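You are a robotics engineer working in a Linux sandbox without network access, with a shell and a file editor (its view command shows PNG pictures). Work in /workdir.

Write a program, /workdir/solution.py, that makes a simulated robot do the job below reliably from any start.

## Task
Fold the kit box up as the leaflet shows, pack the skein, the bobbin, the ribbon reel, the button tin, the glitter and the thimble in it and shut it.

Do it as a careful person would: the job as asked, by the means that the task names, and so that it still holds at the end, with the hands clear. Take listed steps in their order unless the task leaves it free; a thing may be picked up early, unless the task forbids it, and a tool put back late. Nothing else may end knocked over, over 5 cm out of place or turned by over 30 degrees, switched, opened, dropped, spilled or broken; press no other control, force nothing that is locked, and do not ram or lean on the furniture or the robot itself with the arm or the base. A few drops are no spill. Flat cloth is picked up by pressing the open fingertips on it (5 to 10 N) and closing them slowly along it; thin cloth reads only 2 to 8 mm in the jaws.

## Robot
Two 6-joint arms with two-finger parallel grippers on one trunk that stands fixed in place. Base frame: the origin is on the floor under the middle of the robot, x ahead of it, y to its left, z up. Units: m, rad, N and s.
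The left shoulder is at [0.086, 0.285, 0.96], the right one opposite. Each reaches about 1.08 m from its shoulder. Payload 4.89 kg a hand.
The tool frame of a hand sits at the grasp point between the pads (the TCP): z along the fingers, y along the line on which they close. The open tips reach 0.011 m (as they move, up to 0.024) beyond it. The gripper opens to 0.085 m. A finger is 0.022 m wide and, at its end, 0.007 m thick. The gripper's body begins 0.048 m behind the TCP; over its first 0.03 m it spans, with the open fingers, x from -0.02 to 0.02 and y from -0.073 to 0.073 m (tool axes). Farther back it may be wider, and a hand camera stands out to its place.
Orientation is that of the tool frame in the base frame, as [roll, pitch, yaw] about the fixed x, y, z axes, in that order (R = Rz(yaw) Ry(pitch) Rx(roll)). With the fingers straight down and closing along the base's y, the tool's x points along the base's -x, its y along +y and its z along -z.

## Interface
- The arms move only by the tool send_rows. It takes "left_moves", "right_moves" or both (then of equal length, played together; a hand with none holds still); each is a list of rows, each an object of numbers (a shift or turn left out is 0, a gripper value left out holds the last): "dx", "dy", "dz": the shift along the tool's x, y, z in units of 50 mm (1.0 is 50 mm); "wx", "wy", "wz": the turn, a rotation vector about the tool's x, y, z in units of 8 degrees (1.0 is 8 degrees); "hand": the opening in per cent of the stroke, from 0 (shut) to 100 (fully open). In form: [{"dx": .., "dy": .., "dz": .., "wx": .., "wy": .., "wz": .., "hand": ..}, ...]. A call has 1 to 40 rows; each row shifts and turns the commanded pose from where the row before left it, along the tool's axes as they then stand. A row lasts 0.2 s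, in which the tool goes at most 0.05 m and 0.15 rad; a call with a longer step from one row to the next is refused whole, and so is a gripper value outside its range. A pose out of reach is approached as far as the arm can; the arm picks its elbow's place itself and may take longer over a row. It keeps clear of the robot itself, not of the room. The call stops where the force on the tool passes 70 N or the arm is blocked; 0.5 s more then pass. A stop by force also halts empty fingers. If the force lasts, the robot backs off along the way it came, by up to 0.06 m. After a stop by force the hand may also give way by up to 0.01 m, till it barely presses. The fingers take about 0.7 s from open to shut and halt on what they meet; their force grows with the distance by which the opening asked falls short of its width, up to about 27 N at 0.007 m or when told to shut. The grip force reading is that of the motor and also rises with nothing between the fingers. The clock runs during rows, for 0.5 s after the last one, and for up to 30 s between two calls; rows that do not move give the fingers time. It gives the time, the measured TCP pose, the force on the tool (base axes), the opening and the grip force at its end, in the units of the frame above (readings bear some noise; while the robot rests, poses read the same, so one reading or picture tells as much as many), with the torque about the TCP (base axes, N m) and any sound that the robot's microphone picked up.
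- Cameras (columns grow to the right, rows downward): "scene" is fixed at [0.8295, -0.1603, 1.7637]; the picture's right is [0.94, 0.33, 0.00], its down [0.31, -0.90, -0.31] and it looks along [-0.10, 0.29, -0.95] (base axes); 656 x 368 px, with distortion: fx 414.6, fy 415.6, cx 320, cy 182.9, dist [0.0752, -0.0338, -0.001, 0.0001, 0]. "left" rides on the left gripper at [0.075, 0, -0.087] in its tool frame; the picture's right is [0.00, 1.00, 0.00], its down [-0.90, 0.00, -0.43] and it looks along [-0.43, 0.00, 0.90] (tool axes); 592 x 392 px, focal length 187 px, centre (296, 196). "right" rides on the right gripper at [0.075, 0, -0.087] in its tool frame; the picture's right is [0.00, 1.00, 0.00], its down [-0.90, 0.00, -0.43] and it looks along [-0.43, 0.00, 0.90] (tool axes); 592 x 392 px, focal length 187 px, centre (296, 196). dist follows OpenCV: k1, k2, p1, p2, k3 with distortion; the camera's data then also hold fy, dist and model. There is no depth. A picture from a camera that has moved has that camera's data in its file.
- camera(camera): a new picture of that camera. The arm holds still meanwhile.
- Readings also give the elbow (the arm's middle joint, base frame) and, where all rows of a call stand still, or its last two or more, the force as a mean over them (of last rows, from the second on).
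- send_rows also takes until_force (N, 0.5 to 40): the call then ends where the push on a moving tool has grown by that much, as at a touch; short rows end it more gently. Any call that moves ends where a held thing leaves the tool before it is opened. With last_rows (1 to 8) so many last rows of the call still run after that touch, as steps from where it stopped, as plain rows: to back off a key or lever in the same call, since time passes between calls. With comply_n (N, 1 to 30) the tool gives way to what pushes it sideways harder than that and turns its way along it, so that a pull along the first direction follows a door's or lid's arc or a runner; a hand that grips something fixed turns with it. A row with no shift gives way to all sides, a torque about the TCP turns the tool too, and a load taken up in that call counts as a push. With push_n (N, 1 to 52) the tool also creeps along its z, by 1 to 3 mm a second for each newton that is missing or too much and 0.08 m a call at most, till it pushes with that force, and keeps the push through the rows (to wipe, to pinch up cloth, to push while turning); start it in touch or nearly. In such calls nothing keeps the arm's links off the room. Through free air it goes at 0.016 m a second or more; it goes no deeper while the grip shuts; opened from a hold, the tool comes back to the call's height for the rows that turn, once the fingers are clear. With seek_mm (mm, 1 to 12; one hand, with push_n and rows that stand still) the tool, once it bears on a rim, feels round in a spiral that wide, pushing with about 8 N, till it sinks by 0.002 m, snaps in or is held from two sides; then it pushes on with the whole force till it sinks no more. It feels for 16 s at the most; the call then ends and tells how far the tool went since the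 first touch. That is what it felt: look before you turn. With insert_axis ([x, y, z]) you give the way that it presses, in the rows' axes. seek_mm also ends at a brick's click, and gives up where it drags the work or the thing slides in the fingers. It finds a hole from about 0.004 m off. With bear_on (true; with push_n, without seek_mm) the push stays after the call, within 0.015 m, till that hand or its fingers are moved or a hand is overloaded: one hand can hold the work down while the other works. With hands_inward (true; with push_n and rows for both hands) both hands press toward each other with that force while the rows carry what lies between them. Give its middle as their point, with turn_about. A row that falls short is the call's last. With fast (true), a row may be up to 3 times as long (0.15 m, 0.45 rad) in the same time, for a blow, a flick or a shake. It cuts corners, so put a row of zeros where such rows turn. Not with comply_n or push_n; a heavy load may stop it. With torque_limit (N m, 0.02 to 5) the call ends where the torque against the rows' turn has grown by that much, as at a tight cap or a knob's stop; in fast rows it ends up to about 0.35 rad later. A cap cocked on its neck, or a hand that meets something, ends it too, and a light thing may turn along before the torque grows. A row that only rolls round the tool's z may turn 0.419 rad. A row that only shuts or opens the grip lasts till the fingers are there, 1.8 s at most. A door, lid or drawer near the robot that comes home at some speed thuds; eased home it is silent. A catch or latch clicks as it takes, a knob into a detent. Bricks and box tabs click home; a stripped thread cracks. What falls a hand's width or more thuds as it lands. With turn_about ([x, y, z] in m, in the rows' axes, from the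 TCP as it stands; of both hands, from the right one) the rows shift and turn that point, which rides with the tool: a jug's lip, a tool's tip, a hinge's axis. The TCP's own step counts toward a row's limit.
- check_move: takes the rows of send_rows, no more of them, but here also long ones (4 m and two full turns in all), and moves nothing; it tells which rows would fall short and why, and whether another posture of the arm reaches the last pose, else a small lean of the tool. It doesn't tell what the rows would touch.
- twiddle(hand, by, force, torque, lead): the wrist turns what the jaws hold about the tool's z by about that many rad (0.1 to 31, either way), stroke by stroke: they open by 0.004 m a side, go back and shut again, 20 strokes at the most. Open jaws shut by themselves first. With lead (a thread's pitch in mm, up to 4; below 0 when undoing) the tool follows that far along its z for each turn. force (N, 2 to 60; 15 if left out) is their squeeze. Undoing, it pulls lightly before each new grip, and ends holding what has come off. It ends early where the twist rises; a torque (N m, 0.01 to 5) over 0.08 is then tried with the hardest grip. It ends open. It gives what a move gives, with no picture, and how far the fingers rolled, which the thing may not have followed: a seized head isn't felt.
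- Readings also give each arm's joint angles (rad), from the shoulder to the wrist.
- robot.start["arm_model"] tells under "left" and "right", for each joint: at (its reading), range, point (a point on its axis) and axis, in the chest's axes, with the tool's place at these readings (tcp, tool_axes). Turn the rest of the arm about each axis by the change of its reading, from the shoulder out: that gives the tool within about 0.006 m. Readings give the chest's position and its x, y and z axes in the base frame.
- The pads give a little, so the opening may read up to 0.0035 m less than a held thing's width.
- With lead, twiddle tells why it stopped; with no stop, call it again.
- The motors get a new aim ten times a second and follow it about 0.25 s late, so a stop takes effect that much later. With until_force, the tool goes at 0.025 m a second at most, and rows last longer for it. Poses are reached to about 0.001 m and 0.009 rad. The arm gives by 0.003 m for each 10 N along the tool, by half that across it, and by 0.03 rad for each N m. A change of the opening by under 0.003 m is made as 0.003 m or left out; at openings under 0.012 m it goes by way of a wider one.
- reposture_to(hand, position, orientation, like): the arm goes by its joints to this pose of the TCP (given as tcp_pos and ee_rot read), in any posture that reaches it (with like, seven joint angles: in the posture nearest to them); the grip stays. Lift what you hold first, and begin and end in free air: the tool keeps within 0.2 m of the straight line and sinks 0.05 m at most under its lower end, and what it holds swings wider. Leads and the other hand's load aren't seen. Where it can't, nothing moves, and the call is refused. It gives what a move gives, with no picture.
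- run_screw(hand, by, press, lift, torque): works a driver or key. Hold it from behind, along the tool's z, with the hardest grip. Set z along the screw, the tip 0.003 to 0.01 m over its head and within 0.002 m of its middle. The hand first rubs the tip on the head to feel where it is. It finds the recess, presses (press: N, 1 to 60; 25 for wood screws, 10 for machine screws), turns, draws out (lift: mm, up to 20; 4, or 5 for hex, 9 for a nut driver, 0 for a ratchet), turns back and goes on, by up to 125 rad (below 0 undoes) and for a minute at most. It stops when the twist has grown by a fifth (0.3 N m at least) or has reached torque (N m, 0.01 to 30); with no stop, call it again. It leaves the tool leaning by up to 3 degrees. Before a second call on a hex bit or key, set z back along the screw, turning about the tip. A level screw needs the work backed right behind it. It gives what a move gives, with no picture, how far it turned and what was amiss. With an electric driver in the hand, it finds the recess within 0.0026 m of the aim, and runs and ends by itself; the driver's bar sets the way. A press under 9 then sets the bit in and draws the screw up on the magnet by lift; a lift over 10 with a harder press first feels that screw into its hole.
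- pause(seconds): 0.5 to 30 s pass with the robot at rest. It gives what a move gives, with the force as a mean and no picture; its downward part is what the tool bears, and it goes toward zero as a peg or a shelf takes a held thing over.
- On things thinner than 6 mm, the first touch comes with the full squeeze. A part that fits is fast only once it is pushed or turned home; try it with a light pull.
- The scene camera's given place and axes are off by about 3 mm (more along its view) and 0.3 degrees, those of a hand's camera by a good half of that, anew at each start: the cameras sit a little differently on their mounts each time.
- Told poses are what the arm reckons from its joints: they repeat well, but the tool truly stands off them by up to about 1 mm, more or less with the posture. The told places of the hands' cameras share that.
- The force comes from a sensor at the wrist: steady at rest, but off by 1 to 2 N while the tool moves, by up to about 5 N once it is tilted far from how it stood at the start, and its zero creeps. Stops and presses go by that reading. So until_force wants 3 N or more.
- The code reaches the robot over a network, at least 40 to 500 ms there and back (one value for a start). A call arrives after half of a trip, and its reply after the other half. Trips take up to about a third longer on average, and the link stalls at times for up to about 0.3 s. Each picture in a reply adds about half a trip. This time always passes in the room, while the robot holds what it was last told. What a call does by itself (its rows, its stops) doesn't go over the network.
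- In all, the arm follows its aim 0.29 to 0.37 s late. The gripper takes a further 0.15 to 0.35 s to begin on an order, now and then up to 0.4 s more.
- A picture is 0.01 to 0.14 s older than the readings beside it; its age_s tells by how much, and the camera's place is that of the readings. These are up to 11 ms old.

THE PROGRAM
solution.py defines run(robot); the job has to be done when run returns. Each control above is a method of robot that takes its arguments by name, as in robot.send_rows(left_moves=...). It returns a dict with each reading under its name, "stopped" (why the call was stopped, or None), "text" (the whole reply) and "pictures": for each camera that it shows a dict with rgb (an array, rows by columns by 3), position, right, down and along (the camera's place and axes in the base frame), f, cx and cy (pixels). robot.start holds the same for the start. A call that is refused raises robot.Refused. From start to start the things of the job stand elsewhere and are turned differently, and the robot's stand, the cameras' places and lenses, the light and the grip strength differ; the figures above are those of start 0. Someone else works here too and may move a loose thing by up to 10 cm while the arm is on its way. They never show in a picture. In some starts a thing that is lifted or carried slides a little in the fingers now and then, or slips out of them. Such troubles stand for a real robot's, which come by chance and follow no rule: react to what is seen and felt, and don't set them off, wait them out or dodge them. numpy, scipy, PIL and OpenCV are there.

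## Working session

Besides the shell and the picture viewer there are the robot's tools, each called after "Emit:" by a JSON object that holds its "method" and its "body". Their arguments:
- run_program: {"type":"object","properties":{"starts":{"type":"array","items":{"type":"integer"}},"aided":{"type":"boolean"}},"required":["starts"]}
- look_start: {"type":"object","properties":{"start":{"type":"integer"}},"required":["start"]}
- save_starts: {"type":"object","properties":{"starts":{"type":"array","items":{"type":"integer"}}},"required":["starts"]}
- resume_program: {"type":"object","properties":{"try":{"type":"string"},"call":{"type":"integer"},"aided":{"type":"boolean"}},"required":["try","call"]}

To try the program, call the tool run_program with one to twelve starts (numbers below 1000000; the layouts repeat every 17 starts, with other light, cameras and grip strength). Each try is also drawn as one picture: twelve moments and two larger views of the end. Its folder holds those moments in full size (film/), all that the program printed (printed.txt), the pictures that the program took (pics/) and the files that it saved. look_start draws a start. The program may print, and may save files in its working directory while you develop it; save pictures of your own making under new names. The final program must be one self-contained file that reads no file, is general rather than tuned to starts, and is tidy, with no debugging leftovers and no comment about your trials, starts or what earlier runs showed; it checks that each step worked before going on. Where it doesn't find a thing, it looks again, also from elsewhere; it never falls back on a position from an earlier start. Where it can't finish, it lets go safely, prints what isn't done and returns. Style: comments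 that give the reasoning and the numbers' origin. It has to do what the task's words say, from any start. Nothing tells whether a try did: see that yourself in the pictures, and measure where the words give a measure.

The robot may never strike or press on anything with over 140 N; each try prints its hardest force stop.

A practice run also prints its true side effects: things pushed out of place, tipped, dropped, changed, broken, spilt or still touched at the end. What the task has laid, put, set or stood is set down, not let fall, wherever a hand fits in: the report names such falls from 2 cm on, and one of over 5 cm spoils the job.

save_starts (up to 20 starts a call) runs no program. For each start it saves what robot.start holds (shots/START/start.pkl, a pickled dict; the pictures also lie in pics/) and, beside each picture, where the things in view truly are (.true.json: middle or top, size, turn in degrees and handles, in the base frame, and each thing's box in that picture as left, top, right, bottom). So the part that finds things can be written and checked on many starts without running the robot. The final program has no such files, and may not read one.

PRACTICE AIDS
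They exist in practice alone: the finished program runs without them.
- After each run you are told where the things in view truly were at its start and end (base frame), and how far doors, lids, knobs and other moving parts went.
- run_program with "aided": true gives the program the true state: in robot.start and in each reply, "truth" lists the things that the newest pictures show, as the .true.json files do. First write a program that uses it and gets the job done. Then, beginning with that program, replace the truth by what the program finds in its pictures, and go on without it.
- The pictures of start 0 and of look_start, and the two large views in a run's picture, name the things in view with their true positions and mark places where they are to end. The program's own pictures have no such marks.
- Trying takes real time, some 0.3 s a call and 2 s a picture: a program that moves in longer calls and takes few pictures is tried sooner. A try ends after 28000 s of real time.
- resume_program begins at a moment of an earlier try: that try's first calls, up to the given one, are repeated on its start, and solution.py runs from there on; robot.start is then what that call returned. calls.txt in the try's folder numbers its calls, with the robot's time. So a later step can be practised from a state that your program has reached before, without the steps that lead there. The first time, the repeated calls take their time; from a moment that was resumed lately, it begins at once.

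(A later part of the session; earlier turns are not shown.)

```bash
cd /workdir; cat src/e_see.py
```

```text
# ---------------------------------------------------------------------------------------------
# Pictures
# ---------------------------------------------------------------------------------------------

class Picture:
    """One picture, without lens distortion and colour cast, and what the arms hide of it."""

    def __init__(self, shot, camera, arms, mounts):
        self.camera, self.mounts = camera, mounts
        self.focal = vec(shot['f'], shot.get('fy', shot['f']))
        self.centre = vec(shot['cx'], shot['cy']) - 0.5     # pixels are counted at their middles
        axes = np.column_stack([shot['right'], shot['down'], shot['along']])
        self.told = frame(1000 * vec(*shot['position']), Rotation.from_matrix(axes).as_matrix())
        rgb = np.asarray(shot['rgb'], np.float32)
        clear = np.ones(rgb.shape[:2], np.float32)
        if shot.get('dist') is not None:
            lens = np.array([[self.focal[0], 0, self.centre[0]], [0, self.focal[1], self.centre[1]],
                             [0, 0, 1]])
            rgb, clear = (cv2.undistort(image, lens, vec(*shot['dist'])) for image in (rgb, clear))
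        self.clear = ((clear > 0.99) & ~self.hidden_by(arms, clear.shape)).astype(np.float32)
        # Table, walls and leaflet are all nearly white, and fill most of the bright part.
        pixels = rgb[::4, ::4].reshape(-1, 3)
        pale = pixels[(pixels.min(1) > 0.6 * pixels.max(1)) & (pixels.max(1) < 250)]
        pale = pale[pale.sum(1) >= np.median(pale.sum(1))] if len(pale) > 50 else np.ones((1, 3))
        white = np.median(pale, axis=0)
        self.rgb = (rgb * white.mean() / white).astype(np.float32)
        # The card's red: above 0.4 in light and shade alike, and under 0.2 for all around it.
        red, green, _ = cv2.split(cv2.GaussianBlur(self.rgb, (0, 0), 0.6))
        self.excess = red - green
        self.redness = self.excess / (red + green + 20)

    @property
    def pose(self):
        """The camera's pose, corrected by what is known of how it sits on its mount."""
        shift, twist = np.split(self.mounts[self.camera], 2)
        return self.told @ frame(shift, Rotation.from_rotvec(twist, degrees=True).as_matrix())

    def hidden_by(self, arms, shape):
        columns, rows = np.meshgrid(np.arange(1.5, shape[1], 4), np.arange(1.5, shape[0], 4))
        rays = self.rays(np.stack([columns, rows], -1)).astype(np.float32)
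        hidden = np.zeros(rows.shape, np.float32)
        for spheres in arms:
            for centre, radius in zip(spheres[0] - self.pose[:3, 3], RADII):
                if norm(centre) > radius + 15:      # nearer ones are the camera's own housing
                    hidden[rays @ centre > math.sqrt(centre @ centre - radius ** 2)] = 1
        return cv2.resize(hidden, shape[::-1]) > 0.1

    def rays(self, pixels):
        flat = (pixels - self.centre) / self.focal
        rays = np.concatenate([flat, np.ones_like(flat[..., :1])], -1) @ self.pose[:3, :3].T
        return rays / norm(rays)[..., None]

    def project(self, points):
        """Pixels of points; those behind the camera land far outside the picture."""
        local = carry(invert(self.pose), points)
        pixels = local[..., :2] / np.maximum(local[..., 2:], 1) * self.focal + self.centre
        return np.where(local[..., 2:] > 1, pixels.clip(-9999, 9999), -9999)

    def on_level(self, pixels, height):
        """The points at a height that these pixels show."""
        rays, eye = self.rays(pixels), self.pose[:3, 3]
        return eye + rays * ((height - eye[2]) / np.minimum(rays[..., 2], -1e-3))[..., None]


def sample(image, pixels):
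    """Values of an image at (rows, columns, 2) pixels; zero outside it."""
    return cv2.remap(image, pixels.astype(np.float32), None, cv2.INTER_LINEAR)


def grid(pose, xs, ys):
    """Points (rows along y, columns along x) in the x-y plane of a pose."""
    x, y = np.meshgrid(xs, ys)
    return carry(pose, np.stack([x, y, 0 * x], -1))


# ---------------------------------------------------------------------------------------------
# Finding the box
# ---------------------------------------------------------------------------------------------

def edge_points(outline):
    """Points 4 apart on an outline, away from its corners, the outward normal at each, and whether
    the card is cut there rather than creased."""
    points, normals = [], []
    sense = np.sign(cv2.contourArea(outline.astype(np.float32), oriented=True))
    for a, b in zip(outline, np.roll(outline, -1, axis=0)):
        length = norm(b - a)
        if length > 12:
            along = (b - a) / length
            for distance in span(4, length - 4, 4):
                points.append(a + distance * along)
                normals.append(sense * vec(along[1], -along[0]))
    points, normals = np.array(points), np.array(normals)
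    return points, normals, panel_at(points + normals) == 0


def panel_map():
    """The flat blank at 2 pixels a mm, each panel filled with its number (from 1)."""
    image = np.zeros((600, 1100), np.uint8)
    for number, (_, _, _, outline) in enumerate(PANELS.values(), 1):
        corners = np.round(16 * (2 * (outline - MAP_CORNER) - 0.5)).astype(np.int32)
        cv2.fillPoly(image, [corners], number, shift=4)
    return image


def panel_at(points):
    cell = (2 * (points - MAP_CORNER)).clip(0, (1099, 599)).astype(int)
    return PANEL_MAP[cell[..., 1], cell[..., 0]]


MAP_CORNER = vec(-350, -150)
PANEL_MAP = panel_map()
EDGES = {name: edge_points(panel[3]) for name, panel in PANELS.items()}
POSE = ('x', 'y', 'z', 'yaw')


def lineage(name):
    return [name] + lineage(PANELS[name][0]) if name else []


def cast(frames, eye, rays):
    """What rays from `eye` meet of the box: the number of the panel whose face they meet (0 for
    none, -1 for a cut edge of the card), and how far away."""
    met, depth = np.zeros(len(rays), int), np.full(len(rays), np.inf)
    for number, pose in enumerate(frames.values(), 1):
        start, along = carry(invert(pose), eye), rays @ pose[:3, :3]
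        heights = vec(CARD, CARD / 2, 0) if start[2] > CARD / 2 else vec(0, CARD / 2, CARD)
        far = (heights[:, None] - start[2]) / np.where(along[:, 2] == 0, 1e-9, along[:, 2])
        inside = (panel_at(start[:2] + far[..., None] * along[:, :2]) == number) & (far > 0)
        far = np.where(inside, far, np.inf).min(0)
        nearer = far < depth
        met[nearer], depth[nearer] = np.where(inside[0], number, -1)[nearer], far[nearer]
    return met, depth


def visible_edges(box, picture, names):
    """The points on these panels' edges that a picture should show: their panels, places, pixels
    and outward normals in the picture, and which are lines.  Against the table an edge is a step
    from red to not red; against card, a cut edge is a brown line and a crease does not show."""
    frames, eye = box.panel_frames(), picture.pose[:3, 3]
    order, labels, places = list(PANELS), [], []
    for name in names:
        points, normals, cut = EDGES[name]
        face = CARD if carry(invert(frames[name]), eye)[2] > CARD / 2 else 0
        trio = np.stack([points, points + normals, points + normals[:, ::-1] * (1, -1)])
        for part, height in ((trio, face), (trio[:, cut], CARD / 2)):
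            places.append(carry(frames[name], np.insert(part, 2, height, axis=2)))
            labels += [(order.index(name) + 1, height != face)] * part.shape[1]
    (numbers, lines), places = np.array(labels).T, np.hstack(places)
    pixels, outward, along = picture.project(places)
    normals = (along - pixels)[:, ::-1] * (1, -1)
    # A normal is a pixel long; close by it is 1.1 mm long, as the model is no better than that.
    ahead = carry(invert(picture.pose), places[0])[:, 2].clip(40)
    length = np.maximum(1, 1.1 * picture.focal[0] / ahead) / np.maximum(norm(normals), 1e-9)
    normals *= np.copysign(length, dot(normals, outward - pixels))[:, None]
    offsets = np.where(lines[:, None], (-4, -0.4, 0.4, 4), (-3, -1, 0.7, 5))
    probes = pixels[:, None] + offsets[..., None] * normals[:, None]
    keep = sample(picture.clear, probes).min(1) > 0.9
    rays = picture.rays(probes[keep]).reshape(-1, 3)
    met, depth = (values.reshape(-1, 4).T for values in cast(frames, eye, rays))
    step = (met[:2] == numbers[keep]).all(0) & (met[2] <= 0) & (met[3] == 0)
    in_front = depth[1] > norm(places[0, keep] - eye) - 8
    line = (met[[0, 3]] > 0).all(0) & (met[1:3] < 0).all(0) & in_front
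    keep[keep] = np.where(lines[keep], line, step)
    return numbers[keep], places[0, keep], pixels[keep], normals[keep], lines[keep]


def edge_misses(picture, pixels, normals, lines, search):
    """How far along each normal the nearest such step or line lies; NaN if not within `search`
    pixels.  A step is placed by red minus green, which blur does not shift."""
    if not len(pixels):
        return np.zeros(0)
    offsets = np.arange(-search - 4, search + 4.1, 0.5)
    probes = pixels[:, None] + offsets[:, None] * normals[:, None]
    excess, redness, clear = (sample(image, probes)
                              for image in (picture.excess, picture.redness, picture.clear))

    def at(values, offset):
        return values[:, 8 + round(2 * offset):values.shape[1] - 8 + round(2 * offset)]

    def strength(shift):
        fall = sum(at(excess, shift - by) - at(excess, shift + by) for by in (0.5, 1))
        dip = sum(at(redness, shift + by) - at(redness, shift + by / 6) for by in (-3, 3))
        return np.where(lines[:, None], dip, fall)

    before, peak, after = map(strength, (-0.5, 0, 0.5))
    inside = np.maximum(at(redness, -2.5), at(redness, -2))
    outside = np.minimum(at(redness, 1), at(redness, 2.5))
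    step = (inside > 0.25) & (outside < 0.7 * inside) & (peak > 0.3 * at(excess, -2))
    line = at(redness, 0) < np.minimum(at(redness, -4), at(redness, 4)) - 0.04
    found = ((peak >= before) & (peak > after) & np.where(lines[:, None], line, step)
             & (at(clear, 2.5) > 0.5))
    misses = offsets[8:-8] + 0.25 * (after - before) / np.maximum(2 * peak - before - after, 1e-6)
    nearest, rows = np.where(found, np.abs(misses), np.inf).argmin(1), np.arange(len(pixels))
    return np.where(found[rows, nearest], misses[rows, nearest], np.nan)


def edge_tally(box, pictures, names):
    """How many edge points of these panels the pictures bear out, and how many they should."""
    misses = np.concatenate([edge_misses(picture, *visible_edges(box, picture, names)[2:], 2)
                             for picture in pictures])
    return np.nansum(np.exp(-(misses / 1.5) ** 2)), len(misses)


def fit_box(box, pictures, doubt, names=PANELS, searches=(8, 4, 2, 2), mounts=None):
    """Move and bend a copy of `box` till the edges of the named panels lie on those seen.

    `doubt` holds the standard error of each part of the pose and each angle that may change;
    `mounts`, that of a camera's six mount errors if they are to be found as well.  Returns the
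    box and the standard errors that are left.
    """
    box, keys = copy.deepcopy(box), list(doubt)
    cameras = sorted({picture.camera for picture in pictures}) if mounts is not None else []
    prior = 1 / np.concatenate([list(doubt.values()), *[mounts] * len(cameras)]) ** 2
    total, radian = np.zeros(len(prior)), math.radians(1)
    for search in searches:
        frames, slopes, misses = box.panel_frames(), [], []
        for picture in pictures:
            numbers, places, pixels, normals, lines = visible_edges(box, picture, names)
            miss = edge_misses(picture, pixels, normals, lines, search)
            # `pull` is the change of the miss for a shift of the point, first in the camera's axes.
            local = carry(invert(picture.pose), places)
            pull = normals / dot(normals, normals)[:, None] * picture.focal / local[:, 2:]
            pull = np.column_stack([pull, -dot(pull, local[:, :2]) / local[:, 2]])
            by_mount = -np.hstack([pull, radian * np.cross(local, pull)])
            pull = pull @ picture.pose[:3, :3].T
            slope = dict(zip(POSE, [*pull.T, radian * np.cross(places - box.origin, pull)[:, 2]]))
            for name in set(keys) & set(PANELS):
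                _, crease, out, _ = PANELS[name]
                axis = frames[name][:3, :3] @ vec(out[1], -out[0], 0)
                moves = np.array([False] + [name in lineage(other) for other in PANELS])[numbers]
                lever = places - carry(frames[name], crease)
                slope[name] = moves * radian * (np.cross(lever, pull) @ axis)
            slopes.append(np.column_stack([slope[key] for key in keys] + [
                by_mount * (camera == picture.camera) for camera in cameras]))
            misses.append(miss)
        slopes, misses = np.vstack(slopes), np.concatenate(misses)
        slopes, misses = slopes[np.isfinite(misses)], misses[np.isfinite(misses)]
        # Least squares that lets go of wrong matches step by step.  Neighbouring points err
        # alike, so each one counts as if it were good to 1.5 pixels only.
        change = np.zeros(len(prior))
        for width in np.geomspace(search, 0.7, 8):
            weights = (1 + ((misses - slopes @ change) / width) ** 2) ** -2 / 1.5 ** 2
            information = slopes.T * weights @ slopes + np.diag(prior)
            change = np.linalg.solve(information, slopes.T @ (weights * misses) - prior * total)
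        total += change
        for key, amount in zip(keys, change):
            if key in PANELS:
                box.angle[key] += amount
            elif key == 'yaw':
                box.yaw += amount
            else:
                box.origin[POSE.index(key)] += amount
        for camera, amount in zip(cameras, change[len(keys):].reshape(-1, 6)):
            pictures[0].mounts[camera] += amount
    return box, dict(zip(keys, np.sqrt(np.diag(np.linalg.inv(information)))))


def red_map(pictures, points):
    """Seen from above: 1 where these points show red, -1 where they do not, 0 where unseen."""
    votes = seen = 0
    for picture in pictures:
        pixels = picture.project(points)
        clear = sample(picture.clear, pixels)
        votes = votes + clear * np.clip((sample(picture.redness, pixels) - 0.25) / 0.1, -1, 1)
        seen = seen + clear
    return (votes / np.maximum(seen, 1)).astype(np.float32)


def search_box(box, pictures, yaws, middle, far):
    """The box where its outline from above best covers red and is ringed by not red, among these
    yaws and within `far` of `middle`."""
    cell, half = 4, 95      # the blank reaches 355 from the floor's middle, and the ring 20 more
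    offsets = np.arange(-far // cell - half, far // cell + half + 1) * cell
    seen = red_map(pictures, grid(frame(vec(*middle[:2], box.origin[2])), offsets, offsets))
    best = (-np.inf, None)
    for yaw in yaws:
        trial = box.bent({})
        trial.origin, trial.yaw = vec(0, 0, 0), yaw
        shape = np.zeros((2 * half + 1,) * 2, np.float32)
        for corners in trial.corners().values():
            cv2.fillPoly(shape, [np.round(8 * (corners[:, :2] / cell + half)).astype(np.int32)], 1,
                         shift=3)
        scores = cv2.matchTemplate(seen, 2 * shape - cv2.dilate(shape, np.ones((11, 11))),
                                   cv2.TM_CCORR)
        _, score, _, (column, row) = cv2.minMaxLoc(scores)
        if score > best[0]:
            trial.origin = vec(*middle[:2] + offsets[[column + half, row + half]], box.origin[2])
            best = score, trial
    return best[1]


def swing_lid(box, pictures):
    """The box whose outline best covers the red in these pictures, with its lid swung anywhere
    from open to shut.  A shut lid has hardly any edges of its own to be found by."""
    reds = [cv2.resize(picture.clear * np.clip((picture.redness - 0.25) / 0.1, -1, 1), None,
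                       fx=0.5, fy=0.5, interpolation=cv2.INTER_AREA) for picture in pictures]

    def trial(x, y, yaw, wall, both):
        wall = np.clip(wall, 20, 92)
        lid = np.clip(both - wall, 0, min(100, 181 - wall))
        flap = np.interp(wall + lid, (155, 170), (70, 88))
        angles = {'back wall': wall, 'lid': lid, 'flap': flap}
        return Box(box.origin + (x, y, 0), box.yaw + yaw).bent({**box.angle, **angles})

    def cover(values):
        total, panels = 0, trial(*values).corners().values()
        for picture, red in zip(pictures, reds):
            shape = np.zeros(red.shape, np.uint8)
            for corners in panels:
                eighths = np.round(4 * picture.project(corners) - 2).astype(np.int32)
                cv2.fillPoly(shape, [eighths], 1, shift=3)
            total += cv2.mean(red, shape)[0] * cv2.countNonZero(shape)
        return total

    def climb(values):
        ways = np.vstack([np.diag(way * vec(2, 2, 0.7, 2, 1)) for way in (1, -1)])
        for size in (8, 4, 2, 1):
            while cover(better := max(values + size * ways, key=cover)) > cover(values):
                values = better
        return values

    # From shut, ajar, sprung back and wide open.
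    starts = [vec(0, 0, 0, wall, both) for wall, both in ((88, 180), (85, 150), (50, 98), (32, 33))]
    return trial(*max(map(climb, starts), key=cover))


def locate(box, pictures, changed=()):
    """Fit a box that may have slid a little, and whose `changed` panels may stand at any angle.
    Returns it and its standard error, in which an angle's degrees count a third; that is infinite
    if the pictures bear out less than about half of the edges."""
    riders = {key: [] for key in (None, *changed)}
    for name in PANELS:
        riders[next((key for key in lineage(name) if key in changed), None)].append(name)
    pose = dict(x=10, y=10, yaw=4)
    box = fit_box(box, pictures, pose, riders[None], (10, 5, 3))[0]
    for name in changed:
        def merit(trial):
            borne, expected = edge_tally(trial, pictures, riders[name])
            return borne - 0.3 * expected - abs(trial.angle[name] - box.angle[name]) / 100

        angles = span(-60 if 'ear' in name else 0, 93 if 'wall' in name else 135, 3)
        # The front wall's three creases are mostly bent alike, and spring back alike.
        for alike in [riders[name], ['inner wall'], [name]] if name == 'front wall' else [[name]]:
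            box = max((box.bent(dict.fromkeys(alike, angle)) for angle in angles), key=merit)
            if box.angle[name] > 80:
                break
    fast = LOCKED if box.angle['inner wall'] > 80 and 'front wall' not in changed else ()
    doubt = {name: 6 if name in changed else 2.5 for name in PANELS
             if name in changed or box.angle[name] and name not in fast}
    box, left = fit_box(box, pictures, {**pose, **doubt}, searches=(3, 2, 2))
    tallies = [edge_tally(box, pictures, names) for names in [PANELS, *map(riders.get, changed)]]
    error = max(left['x'], left['y'], 3 * left['yaw'], *(left[name] / 3 for name in changed))
    return box, error if all(borne > max(0.45 * due, 5) for borne, due in tallies) else np.inf


def relocate(box, pictures, changed=()):
    """The same for a box that may have been pushed far.  A right fit nearly always bears out two
    thirds of the edges; one that does not may be off along the box's own long edges."""
    def tally(fit):
        return vec(*edge_tally(fit[0], pictures, PANELS))

    fit = locate(box, pictures, changed)
    if fit[1] < 3 and tally(fit) @ (1, -0.68) > 0:
        return fit
    found = search_box(box, pictures, box.yaw + span(-60, 60, 3), box.origin, 160)
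    return max(fit, locate(found, pictures, changed), key=lambda fit: tally(fit) @ (1, -0.3))
```

```bash
cd /workdir; cat src/k_steps.py; awk '{printf "%s:%s:%s ", $1,int($2),substr($4,1,1)}' runs/098_start107/calls.txt | fold -w 200 | head -24; ls runs/098_start107/pics/*.png | sed 's/.*\///' | tr '\n' ' ' | cut -c1-2500
```

```text
# ---------------------------------------------------------------------------------------------
# The ways of doing each fold
# ---------------------------------------------------------------------------------------------

def plan_bend(job, name):
    """The pin stands nearly in line with the push, or the blank would turn about it.  For the
    flap it stands well onto the lid, or the lid would rise instead."""
    _, crease, out, _ = PANELS[name]
    kind, along = name.split()[-1], np.cross(UP, out)
    depths = {'side': (126, 150, 100), 'wing': (109, 135, 87), 'flap': (96, 115, 130)}[kind]
    spots = [(abs(off) / 40 + i / 5, *(crease - depth * out + off * along)[:2])
             for i, depth in enumerate(depths) for off in (-25, 0, 25)]
    variants = [(abs(off) / 40 + abs(lean) / 3, (side, name, off, camera, lean))
                for side in OTHER for off in (0, -20, 20) for camera in (0, 180)
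                for lean in (0, -8, 8)]
    shapes = [job.box.bent({name: angle}) for angle in (45, 90, 135, 165)]
    return job.plan(bend, variants, pins(job, spots), shapes)


def plan_ear(job, name):
    end, hand = np.sign(PANELS[name][1][:2])
    spots = [(abs(u + 30) / 100 + abs(v + 20) / 100, end * u, hand * v)
             for u in (-70, -30, 10) for v in (-50, -20, 10)]
    variants = [(abs(cos(camera)), (side, name, camera))
                for side in OTHER for camera in range(0, 360, 45)]
    shapes = [job.box.bent({name: angle}) for angle in (-40, 45, 90, 135, 165)]
    return job.plan(bend_ear, variants, pins(job, spots), shapes)


def plan_two(job, first, second, stands, shapes):
    """A step that one hand begins while the other pins the box, and that both finish."""
    ways = [job.plan(second, [(0, (side, hand))]) for side in OTHER for hand in HANDED]
    way = job.plan(first, [(way.cost, way.arguments) for way in ways if way], stands, shapes)
    return way and way._replace(sequel=second)


def plan_front(job, name):
    spots = [(abs(u + 35) / 100, u, v) for u in (-35, -70, -120) for v in (-35, 0, 35)]
    shapes = [job.box.bent({'front wall': 90, 'wall top': 90})]
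    rolled = job.box.angle['wall top'] + job.box.angle['inner wall']
    scripts = (raise_front, roll) if rolled < 65 else (catch_front, roll_again)
    return plan_two(job, *scripts, pins(job, spots), shapes)


def plan_back(job, name):
    spots = [(0, u, v) for u in (0, 30) for v in (-35, 0, 35)]
    variants = [(abs(slant - 40) / 20, (side, hand, camera, slant)) for side in OTHER
                for hand in HANDED for camera in (0, 180) for slant in (25, 40, 55)]
    shapes = [job.box.bent({'back wall': angle}) for angle in (45, 75, 95)]
    return job.plan(raise_back, variants, pins(job, spots), shapes)


def plan_shut(job, name):
    # The pin bears on the middle of the front wall's top, as the floor is taken up by now.
    stands, away = [], 45 * UP + 45 * heading(job.box.yaw)
    for hand, toward, lean in itertools.product(HANDED, (75, 55, 30, 0), (30, 45)):
        axes = tool(hand * toward, hand * toward, lean)
        edge = vec(84, hand * 35, 54.5)
        stands.append(Stand(0, job.box.pose(edge, axes, TIP + PAD_X * U), 18, away))
    shapes = [job.box.bent(AJAR)]
    return plan_two(job, lower_lid, tuck, lambda side: stands, shapes)


def plan_drag(job, goal):
    variants = [(abs(along) / 60 + abs(lean) / 20, (side, goal, hand, along, camera, lean))
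                for hand in HANDED if abs(job.box.angle[f'{HANDED[hand]} side'] - 90) < 25
                for side in OTHER for along in (-45, -25, 0, 25, 45) for camera in (0, 180)
                for lean in (0, -20, 20)]
    shapes = [job.box.moved(pose) for pose in between(job.box.frame, goal, 4)]
    return job.plan(drag, variants, job.parking, shapes)


# A fold: how it is planned, the angles that it leaves, and the least angle that will do for each
# panel that is looked at afterwards.
Fold = collections.namedtuple('Fold', 'plan angles least')


def leaflet_folds():
    """The folds in the leaflet's order."""
    folds = {}
    for hand in (RIGHT, LEFT):
        # Bending a side far over presses its ears on the floor, which leaves them bent outward.
        side, ears = f'{hand} side', (f'{hand} front ear', f'{hand} back ear')
        folds[side] = Fold(plan_bend, {side: 90, **dict.fromkeys(ears, -40)},
                           {side: 82, **dict.fromkeys(ears, -90)})
    for ear in (f'{hand} {end} ear' for end in ('front', 'back') for hand in (RIGHT, LEFT)):
        folds[ear] = Fold(plan_ear, {ear: 90}, {ear: 80})
    folds['front wall'] = Fold(plan_front, dict.fromkeys(LOCKED, 89.5), {'front wall': 80})
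    for wing in ('right wing', 'left wing'):
        folds[wing] = Fold(plan_bend, {wing: 90}, {wing: 84})
    folds['flap'] = Fold(plan_bend, {'flap': 70}, {'flap': 52})
    folds['back wall'] = Fold(plan_back, {'back wall': 32, 'lid': 1}, {'back wall': 18})
    folds['lid'] = Fold(plan_shut, {'back wall': 90, 'lid': 91, 'flap': 90}, {'back wall': 80})
    return folds


FOLDS = leaflet_folds()


# ---------------------------------------------------------------------------------------------
# Where the box is best worked on
# ---------------------------------------------------------------------------------------------

# Runs of folds that are best done in one place, and the (x, y, yaw) where to begin the search for
# it: there the arms' model has most room for them.
STAGES = [(list(FOLDS)[:7], [(600, 100, 0)]),
          (list(FOLDS)[7:11], [(670, 100, 10), (660, 250, -35)]),
          (list(FOLDS)[11:], [(540, 150, 40), (640, 0, -30)])]


def forecast(job, pose, names):
    """The cost of these folds with the box at a pose; infinite if one cannot be done there."""
    trial, total = job.twin(), 0
    trial.place_box(job.box.moved(pose))
    states = {}
    for name in names:
        states[name], trial.room.box = trial.box, trial.box.bent(FOLDS[name].angles)
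    # The late folds are the most demanding, so they are asked first.
    for name in reversed(names):
        trial.room.box = states[name]
        way = FOLDS[name].plan(trial, name)
        if way is None:
            return np.inf
        total += max(way.cost - 4, 0)     # up to 4 is what any fold may cost in a good place
    return total


def free_places(job):
    """Level frames to which the box can be slid without sweeping anything or leaving the table."""
    box, room = job.box, job.room
    rim = np.vstack([carry(pose, np.insert(EDGES[name][0][::4], 2, 0, axis=1))
                     for name, pose in box.moved(np.eye(4)).panel_frames().items()
                     if name != 'wall top' and name != 'floor'])
    solids = room.fixed_solids() + [thing.solid() for thing in room.things.values()
                                    if not is_packed(job, thing)]
    # While the lid is flat, the pin needs the table under it and under the floor.  Later the box
    # has to stand on the table with room to spare, as the raised lid's weight hangs out behind.
    borne = ([(u, v, 0) for u in (-280, 65) for v in (-70, 70)] if box.angle['back wall'] < 15
             else [(u, v, 0) for u in (-100, 95) for v in (-100, 100)])

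    def gaps(poses):
        points = rim @ poses[:, :3, :3].transpose(0, 2, 1) + poses[:, None, :3, 3]
        return np.array([solid.distance(points).min() for solid in solids])

    need = np.minimum(gaps(box.frame[None]) - 3, 15)
    within_reach = range(460, 760, 30), range(-200, 360, 25), range(-60, 61, 10)
    for x, y, yaw in itertools.product(*within_reach):
        pose = level(vec(x, y, room.top), yaw)
        far, angle = apart(box.frame, pose)
        if far < 260 and room.inside(carry(pose, borne)).min() > 5:
            way = between(box.frame, pose, math.ceil((far + 6 * angle) / 20) + 1)
            yield pose, lambda way=way: (gaps(way[-1:]) > need).all() and (gaps(way) > need).all()


def best_move(job, names):
    """A planned drag to where these folds go well, or None if it is best to stay."""
    def scaled(x, y, yaw):
        return vec(x / 50, y / 90, yaw / 20)

    spots = next(spots for stage, spots in STAGES if names[-1] in stage)
    best = (forecast(job, job.box.frame, names) - 2, None)
    if best[0] <= 0:
        return None
    places = list(free_places(job))
    points = np.reshape([scaled(*pose[:2, 3], azimuth(pose[:3, 0])) for pose, _ in places], (-1, 3))
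    rank = np.min([norm(points - scaled(*spot)) for spot in spots], axis=0)
    rank += 0.3 * norm(points - scaled(*job.box.origin[:2], job.box.yaw))
    budget = 40
    while budget > 0 and best[0] > 1 and rank.min(initial=np.inf) < np.inf:
        i = rank.argmin()
        rank[i], (pose, is_free) = np.inf, places[i]
        if is_free():
            cost = forecast(job, pose, names)
            way = plan_drag(job, pose) if cost < best[0] else None
            best = (cost, way) if way else best
            # Try somewhere else next, and not for long once there is a place that will do.
            rank += 1.5 * np.exp(-norm(points - points[i]) ** 2)
            budget -= 1 if best[0] == np.inf else 4
    return best[1]


1:1:s 2:6:s 3:6:c 4:11:s 5:11:c 6:13:s 7:17:s 8:17:c 9:22:s 10:22:c 11:25:s 12:25:c 13:27:s 14:29:s 15:30:s 16:31:s 17:32:s 18:33:s 19:34:s 20:38:s 21:39:c 22:41:s 23:41:c 24:43:s 25:44:c 26:46:s 27:4
6:c 28:79:s 29:81:s 30:81:c 31:82:c 32:83:s 33:84:s 34:86:s 35:87:s 36:89:s 37:91:s 38:93:s 39:94:s 40:97:s 41:99:s 42:104:s 43:110:p 44:113:s 45:115:s 46:115:c 47:115:c 48:118:s 49:119:s 50:119:c 51:
120:c 52:121:s 53:122:s 54:124:s 55:125:s 56:126:s 57:128:s 58:130:s 59:132:s 60:133:s 61:135:s 62:137:s 63:142:s 64:148:p 65:151:s 66:153:s 67:153:c 68:153:c 69:160:s 70:160:c 71:161:c 72:162:s 73:16
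3:s 74:165:s 75:167:s 76:168:s 77:170:s 78:170:c 79:170:c 80:173:s 81:176:s 82:176:c 83:176:c 84:178:s 85:179:s 86:181:s 87:182:s 88:183:s 89:185:s 90:187:s 91:188:s 92:190:s 93:192:s 94:195:s 95:200:
s 96:206:p 97:209:s 98:211:s 99:211:c 100:211:c 101:214:s 102:216:s 103:216:c 104:216:c 105:218:s 106:220:s 107:221:s 108:222:s 109:228:s 110:231:p 111:234:s 112:236:s 113:236:c 114:236:c 115:241:s 11
6:244:s 117:244:c 118:244:c 119:245:s 120:247:s 121:248:s 122:249:s 123:251:s 124:256:s 125:259:p 126:262:s 127:264:s 128:264:c 129:264:c 130:269:s 131:272:s 132:272:c 133:273:c 134:274:s 135:275:s 13
6:277:s 137:278:s 138:283:s 139:286:p 140:289:s 141:291:s 142:291:c 143:291:c 144:294:s 145:296:s 146:296:c 147:297:c 148:298:s 149:299:s 150:301:s 151:302:s 152:306:s 153:310:p 154:314:s 155:315:s 15
6:315:c 157:316:c 158:320:s 159:322:s 160:322:c 161:322:c 162:325:s 163:327:s 164:328:s 165:330:s 166:332:s 167:334:s 168:335:s 169:337:s 170:338:s 171:341:s 172:342:s 173:348:s 174:351:s 175:354:s 17
6:355:s 177:356:s 178:360:p 179:362:s 180:364:s 181:368:s 182:370:s 183:372:s 184:373:s 185:375:s 186:378:s 187:380:s 188:380:c 189:380:c 190:384:s 191:384:c 192:386:c 193:387:s 194:388:c 195:396:s 19
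6:398:s 197:398:c 198:399:c 199:400:s 200:401:s 201:403:s 202:404:s 203:405:s 204:407:s 205:409:s 206:411:s 207:412:s 208:414:s 209:416:s 210:421:s 211:425:p 212:428:s 213:430:s 214:430:c 215:430:c 21
6:434:s 217:436:s 218:436:c 219:436:c 220:438:s 221:439:s 222:440:s 223:441:s 224:443:s 225:444:s 226:446:s 227:447:s 228:449:s 229:450:s 230:451:s 231:454:s 232:456:s 233:462:s 234:466:p 235:469:s 23
6:471:s 237:471:c 238:471:c 239:477:s 240:479:s 241:479:c 242:479:c 243:480:s 244:482:s 245:483:s 246:484:s 247:485:s 248:487:s 249:489:s 250:490:s 251:492:s 252:493:s 253:494:s 254:497:s 255:498:s 25
6:503:s 257:507:p 258:510:s 259:511:s 260:512:c 261:512:c 262:517:s 263:520:s 264:520:c 265:520:c 266:522:s 267:523:s 268:524:s 269:526:s 270:527:s 271:529:s 272:533:s 273:536:p 274:538:s 275:540:s 27
6:542:s 277:543:s 278:544:c 279:544:c 280:552:s 281:554:s 282:555:c 283:556:s 284:558:s 285:560:s 286:563:s 287:563:c 288:563:c 289:569:s 290:569:c 291:571:s 292:572:s 293:573:s 294:574:p 295:574:c 29
6:575:c 297:575:c 298:575:c 299:584:s 300:584:c 301:584:c 302:589:s 303:589:c 304:595:s 305:595:c 306:604:s 307:604:c 308:612:s 309:612:c 310:614:p 311:614:c 312:614:c 313:615:c 314:615:c 315:621:s 31
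6:621:c 317:622:c 318:627:s 319:627:c 320:633:s 321:633:c 322:642:s 323:642:c 324:649:s 325:649:c 326:651:p 327:651:c 328:652:c 329:652:c 330:653:c 331:658:s 332:658:c 333:659:c 334:664:s 335:664:c 33
6:670:s 337:670:c 338:679:s 339:679:c 340:686:s 341:686:c 342:689:p 343:689:c 344:689:c 345:689:c 346:690:c 347:695:s 348:695:c 349:696:c 350:701:s 351:701:c 352:707:s 353:707:c 354:716:s 355:716:c 35
6:723:s 357:723:c 358:726:p 359:726:c 360:726:c 361:727:c 362:727:c 363:732:s 364:733:c 365:733:c 366:738:s 367:738:c 368:744:s 369:744:c 370:754:s 371:755:p 372:758:s 373:758:c 374:765:s 375:765:c 37
6:767:p 377:767:c 378:768:c 379:768:c 380:768:c 381:774:s 382:774:c 383:775:c 384:780:s 385:780:c 386:786:s 387:786:c 388:795:s 389:795:c 390:802:s 391:802:c 392:804:p 393:804:c 394:805:c 395:805:c 39
6:805:c 397:811:s 398:811:c 399:812:c 400:817:s 401:817:c 402:823:s 403:823:c 404:832:s 405:832:c 406:839:s 407:839:c 408:842:p 409:842:c 410:842:c 411:842:c 412:843:c 413:848:s 414:848:c 415:849:c 41
6:854:s 417:854:c 418:860:s 419:860:c 420:869:s 421:869:c 422:876:s 423:876:c 424:879:p 425:879:c 426:879:c 427:879:c 428:880:c 429:885:s 430:885:c 431:886:c 432:891:s 433:891:c 434:897:s 435:897:c 43
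6:906:s 437:906:c 438:913:s 439:913:c 440:916:p 441:920:s 442:921:s 443:924:s 444:925:s 445:927:s 446:930:s 000_left.png 000_right.png 000_scene.png 004_left.png 006_left.png 010_right.png 013_right.png 015_left.png 027_right.png 029_right.png 031_right.png 034_right.png 038_left.png 039_right.png 059_left.png 060_right.png 064_left.png 065_right.png 085_left.png 086_right.png 089_left.png 090_right.png 098_left.png 099_right.png 102_left.png 103_right.png 122_left.png 123_right.png 127_left.png 128_right.png 139_left.png 140_right.png 143_left.png 144_right.png 156_left.png 157_right.png 160_left.png 161_right.png 171_left.png 172_right.png 176_left.png 177_right.png 187_left.png 188_right.png 191_left.png 192_right.png 222_left.png 223_right.png 225_left.png 226_scene.png 228_left.png 231_left.png 232_right.png 250_left.png 251_right.png 254_left.png 255_right.png 274_left.png 275_right.png 279_left.png 280_right.png 299_left.png 300_right.png 303_left.png 304_right.png 318_left.png 319_right.png 322_right.png 327_left.png 328_right.png 331_right.png 336_left.png 337_right.png 338_left.png 339_right.png 341_left.png 342_scene.png 344_left.png 346_left.png 348_left.png 350_left.png 352_left.png 353_right.png 354_left.png 355_right.png 358_left.png 359_scene.png 361_left.png 363_left.png 365_left.png 367_left.png 369_left.png 370_right.png 371_left.png 372_right.png 375_left.png 376_scene.png 378_left.png 380_left.png 382_left.png 384_left.png 386_left.png 387_right.png 388_left.png 389_right.png 392_left.png 393_scene.png 395_left.png 397_left.png 399_left.png 401_left.png 403_left.png 404_right.png 405_left.png 406_right.png 408_left.png 409_scene.png 411_left.png 413_left.png 417_left.png 419_left.png 421_left.png 422_right.png 423_left.png 424_right.png 427_left.png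 428_scene.png 430_left.png 432_left.png 434_left.png 436_left.png 438_left.png 439_right.png 440_left.png 441_right.png 443_left.png 444_scene.png 446_left.png 448_left.png 450_left.png 452_left.png 454_left.png 455_right.png 456_left.png 457_right.png 459_left.png 460_scene.png 462_left.png 464_left.png 466_left.png 468_left.png 470_left.png 471_right.png 472_left.png 473_right.png 475_left.png 476_scene.png 478_left.png 480_left.png 482_left.png 484_left.png 
```

```bash
cd /workdir; cat mont.py | head -30; python - <<'E'
import cv2,numpy as np
n=['191_left','192_right','222_left','223_right','225_left','226_scene','228_left','231_left','232_right']
ims=[cv2.resize(cv2.imread(f'runs/098_start107/pics/{k}.png'),(592,392)) for k in n]
for im,k in zip(ims,n): cv2.putText(im,k,(5,20),0,0.6,(0,255,0),2)
cv2.imwrite('tmp/a.png',np.vstack([np.hstack(ims[i:i+3]) for i in (0,3,6)]))
E
```

```text
import sys,glob,cv2,numpy as np
# mont.py run cols scale names...
run=glob.glob(f'/workdir/runs/{sys.argv[1]}*')[0]; cols=int(sys.argv[2]); sc=float(sys.argv[3])
fs=sorted(glob.glob(run+'/pics/*.png'))
fs=[f for f in fs if '/000_' not in f]
sel=sys.argv[4:]
if sel and sel[0].startswith('last'): fs=fs[-int(sel[0][4:]):]
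elif sel and ':' in sel[0]: a,b=sel[0].split(':'); fs=fs[int(a or 0):(int(b) if b else None)]
elif sel: fs=[fs[int(i)] for i in sel]
ims=[]
for f in fs:
    im=cv2.imread(f); c=np.zeros((392,656 if any('scene' in g for g in fs) else 592,3),np.uint8); c[:im.shape[0],:im.shape[1]]=im
    c=cv2.resize(c,None,fx=sc,fy=sc,interpolation=cv2.INTER_CUBIC if sc>1 else cv2.INTER_AREA)
    cv2.putText(c,f.split('/')[-1][:-4],(4,16),0,0.55,(0,255,255),1); ims.append(c)
while len(ims)%cols: ims.append(ims[0]*0)
cv2.imwrite('/workdir/tmp/a.png',np.vstack([np.hstack(ims[i:i+cols]) for i in range(0,len(ims),cols)]))
```

View /workdir/tmp/a.png

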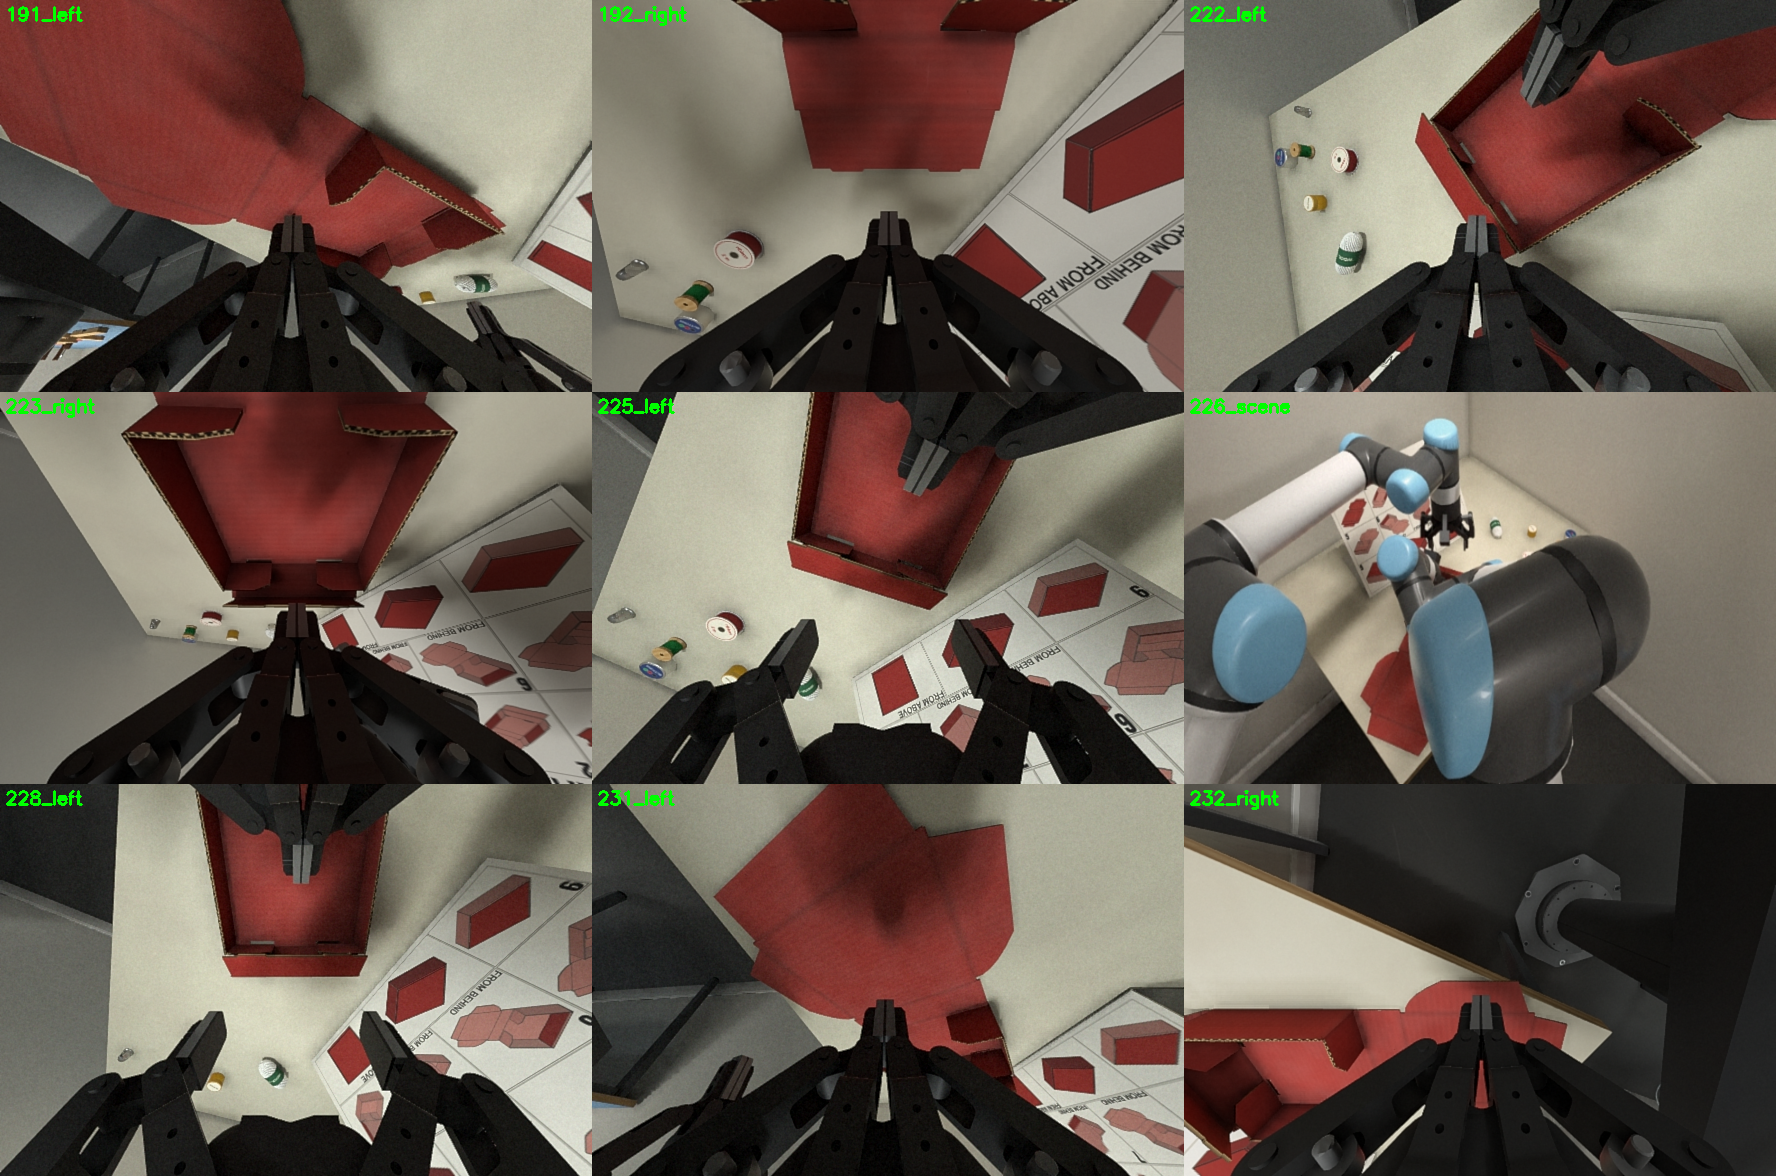

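```bash
cd /workdir; for f in runs/0{71,74,78,84,93}_*/log.txt; do awk -v f=$f '/===== fold the left back ear/{s=1} s&&/heard.*click/{c+=gsub(/click/,"click")} s&&/PRINT/{p=p" | "substr($0,7,70)} /===== fold the front wall/{print substr(f,6,12),c+0,p; exit}' $f; done | awk '$2!=2 || NF>2' ; echo; ls -d runs/0{71,74,78,84,93}_*/log.txt | wc -l; awk '/===== fold the left back ear/{s=1} s{print} /===== fold the front wall/{exit}' runs/093_start96/log.txt | grep -v "off l\|off r\|near\|TRUE" | sed "s/'head pan[^']*'//" | cut -c1-200 | head -60
```

```text
074_start51/ 2  | The front wall gave trouble: stopped in row 8 (right hand): the force  | The front wall is 26 degrees short
093_start96/ 2  | The front wall gave trouble: stopped in row 8 (right hand): the force  | The front wall is 26 degrees short

56
===== fold the left back ear call 134
    begin 5.5 raise_front ['left', -1] least 65 (array([-120.,  -35.,    8.]), [0.25, 0.43, -0.87])
135 t285 L[210.7   8.2  79.5] F[-0.  0.  0.] w0.0  
136 t287 R[-121.6  -35.2   77.1] F[1. 0. 0.] w0.0  
137   pic left true@[-0.3 -0.3] 0.5 tilt0 rbe=91 lbe=92
138   pic right true@[-0.3 -0.3] 0.5 tilt0 rbe=91 lbe=92
    locate 2 0.3 ['273/372'] est@[554.2 370.1 739.4] 10.5 rs=89 rfe=95 rbe=90 ls=88 lfe=92 lbe=90 | true@[-1.6 -1.8] 0.5 tilt0 rbe=91 lbe=92
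    begin 5.5 raise_front ['left', -1] least 65 (array([-120.,  -35.,    8.]), [0.25, 0.43, -0.87])
139 t289 R[-120.7  -35.7   77.2] F[-1.  0. -0.] w0.0  
140 t291 R[-120.4  -35.3   14.3] F[ 0. -0. -0.] w0.0  
141 t292 R[-120.4  -35.3    8.1] F[-5. -5. 26.] w0.0  
142 t293 L[210.    8.   79.8] F[ 0. -0. -0.] w0.0 r[-120.4  -35.3    8.1] F[-4. -4. 27.] w0.0  
143 t294 L[209.8   8.    5.8] F[0. 0. 0.] w0.0 r[-120.4  -35.3    8.1] F[-5. -5. 27.] w0.0  
144 t297 L[209.7   8.1   1.2] F[-3. -1.  6.] w0.0 r[-120.2  -35.2    8.1] F[-4. -4. 26.] w0.0  
145 t298 L[207.2   7.9   1.2] F[ 1. -0.  2.] w0.0 r[-120.3  -35.2    8.1] F[-5. -4. 26.] w0.0  
146 t299 L[201.9   9.8   3.3] F[17.  3.  0.] w0.0 r[-121.3  -34.9    8.3] F[-7. -4. 27.] w0.0  
147 t303 L[176.3   8.2  41. ] F[5. 1. 2.] w0.0 r[-121.5  -34.9    8.3] F[-6. -3. 27.] w0.0  
148 t304 L[206.9   8.   28.7] F[-1.  0.  0.] w0.0 r[-121.5  -34.9    8.3] F[-7. -4. 27.] w0.0  
149 t310 L[161.7   8.2  54. ] F[-0. -0. -0.] w0.0 r[-121.4  -34.8    8.3] F[-6. -3. 27.] w0.0  
150 t313 L[95.8  7.8 67.2] F[ 2. -0.  2.] w0.0 r[-121.4  -34.8    8.3] F[-6. -4. 27.] w0.0  
151 t316 L[83.1  7.6 58.3] F[-1.  1. 13.] w0.0 r[-121.4  -34.7    8.3] F[-6. -4. 26.] w0.0  
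152 t316 L[83.7  7.8 56.7] F[-2.  1. 18.] w0.0 r[-121.4  -34.7    8.3] F[-5. -3. 26.] w0.0  
153 t317 L[83.6  7.8 56.3] F[-4.  1. 23.] w0.0 r[-121.4  -34.7    8.3] F[-5. -3. 26.] w0.0  
154 t321 l[83.5  7.9 55.9] F[-4.  1. 23.] w0.0 r[-121.3  -34.7    8.3] F[-5. -3. 26.] w0.0  
155 t323 L[50.7  2.4 29.1] F[-2.  1.  4.] w0.0 r[-121.2  -34.7    8.3] F[-5. -3. 27.] w0.0  
156 t325 l[51.4  2.1 28.5] F[-2.  1.  3.] w0.0 R[-121.1  -36.1   77. ] F[ 1. -0. -1.] w0.0  
157 t330 l[51.5  2.5 28.1] F[-3. -0.  3.] w0.0 R[ 95.8 -85.5  95.2] F[-1.  0. -1.] w0.0  
158 t331 l[51.5  2.5 28.1] F[-2.  0.  2.] w0.0  
159 t332 l[51.6  2.5 28.1] F[-2.  1.  3.] w0.0 R[ 97.4 -86.1  97.7] F[-1. -0. -0.] w0.0  
160 t334 l[51.7  2.4 28.1] F[-2. -1.  3.] w0.0 R[100.8  -7.2  73.5] F[0. 2. 0.] w0.0  
161 t336 l[51.3  2.5 28.1] F[-3.  0.  1.] w0.0 R[96.7 -7.  52. ] F[ 4.  3. 22.] w0.0  
162 t337 L[53.2 -1.2 11.1] F[-4.  1.  3.] w0.0 r[96.5 -7.  51.9] F[ 3.  1. 23.] w0.0  
163 t340 L[60.7 -3.5 12.4] F[-3.  1.  2.] w0.0 R[98.4 -8.9 53.3] F[ 1. -1.  3.] w0.0 STOP stopped in row 8 (right hand): the force on the tool passed its limit at 70 ['stopped in row 8 (right hand): t
PRINT The front wall gave trouble: stopped in row 8 (right hand): the force on the tool passed its limit at 70 N (the readings are from after the stop)
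164 t342 R[ 95.7 -50.9 123.8] F[-0.  1. -0.] w0.0  
165 t344 L[ 16.8  -3.7 124. ] F[-1.  0. -1.] w0.0  
166   pic left true@[19.8 -1.7] -0.5 tilt0 rs=90 rfe=89 rbe=91 ls=90 lbe=91 fw=50 wt=57 iw=37
167   pic right true@[19.8 -1.7] -0.5 tilt0 rs=90 rfe=89 rbe=91 ls=90 lbe=91 fw=50 wt=57 iw=37
    locate 2 inf ['169/309', '0/0'] est@[565.1 370.4 739.4] 10.2 rs=90 rfe=95 rbe=90 ls=90 lfe=92 lbe=90 fw=84 wt=84 iw=84 | true@[9. 0.] -0.2 tilt0 rs=90 rfe=89 rbe=91 ls=90 lbe=91 fw=50 wt=57 iw=37
    locate 2 inf ['82/385', '0/7'] est@[608.3 375.5 739.4] 7.5 rs=90 rfe=95 rbe=90 ls=89 lfe=91 lbe=90 fw=-1 | true@[-34.5   1. ] 2.5 tilt0 rs=90 rfe=89 rbe=91 ls=90 lbe=91 fw=50 wt=57 iw=37
    begin 1.6 look_from ['left', ''] least 85 
168 t349 R[ -41.3 -469.3  316.3] F[0. 1. 0.] w0.0  
169 t351 L[105.3  -8.7 150. ] F[-1.  0. -0.] w85.0  
170   pic left true@[19.8 -1.7] -0.5 tilt0 rs=90 rfe=89 rbe=91 ls=90 lfe=89 fw=50 wt=57 iw=37
    locate 3 1.6 ['254/433', '0/0'] est@[563.  369.8 739.4] 10.2 rs=90 rfe=95 rbe=90 ls=90 lfe=92 lbe=90 fw=82 wt=84 iw=84 | true@[11.2  0.3] -0.2 tilt0 rs=90 rfe=89 rbe=91 ls=90 lfe=89 fw=50 wt=57 iw
    locate 3 1.5 ['228/505', '0/0'] est@[604.9 376.9 739.4] 10.1 rs=90 rfe=95 rbe=90 ls=90 lfe=92 lbe=90 fw=94 wt=93 iw=93 | true@[-31.3   0.6] -0.1 tilt0 rs=90 rfe=89 rbe=91 ls=90 lfe=89 fw=50 wt=57 
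171   pic scene true@[19.8 -1.7] -0.5 tilt0 rs=90 rfe=89 rbe=91 ls=90 lfe=89 lbe=91 fw=50 iw=37
    begin 0.1 look_from ['left', ''] least 85 
172 t354 L[103.3  -0.2 179.3] F[ 1. -1.  0.] w85.0  
173   pic left true@[19.8 -1.7] -0.5 tilt0 rs=90 rfe=89 rbe=91 ls=90 lfe=89 lbe=91 fw=50 iw=37
    locate 5 0.2 ['1001/1199', '9/13'] est@[575.2 371.8 739.4] 10.1 rs=90 rfe=93 rbe=90 ls=90 lfe=90 lbe=91 fw=54 wt=55 iw=36 | true@[-1.2  0.5] -0.1 tilt0 rs=90 rfe=89 rbe=91 ls=90 lfe=89 lbe=91 fw=5
PRINT The front wall is 26 degrees short
    begin 0.2 drag ['left', '', 1, 0, 180, 0] least 52 
174 t358 L[  0.7  91.9 100.2] F[-0.  0.  0.] w34.3  
175   pic left true@[-1.2  0.5] -0.1 tilt0 rfe=89 rbe=91 ls=90 lfe=89 lbe=91 fw=50 iw=37
176   pic right true@[-1.2  0.5] -0.1 tilt0 rs=90 rfe=89 rbe=91 ls=90 lfe=89 lbe=91 fw=50 iw=37
    locate 2 0.5 ['149/215'] est@[575.1 369.6 739.4] 10.1 rs=93 rfe=93 rbe=91 ls=90 lfe=90 lbe=91 fw=55 wt=55 iw=35 | true@[-0.6  2.6] -0.1 tilt0 rs=90 rfe=89 rbe=91 ls=90 lfe=89 lbe=91 fw=50 iw=37
    begin 0.2 drag ['left', '', 1, 0, 180, 0] least 52 
177 t360 L[  0.3  91.7 100.1] F[-0.  0.  0.] w34.3  
178 t361 L[ 0.4 91.6 25.3] F[-0. -0.  0.] w34.3  
```

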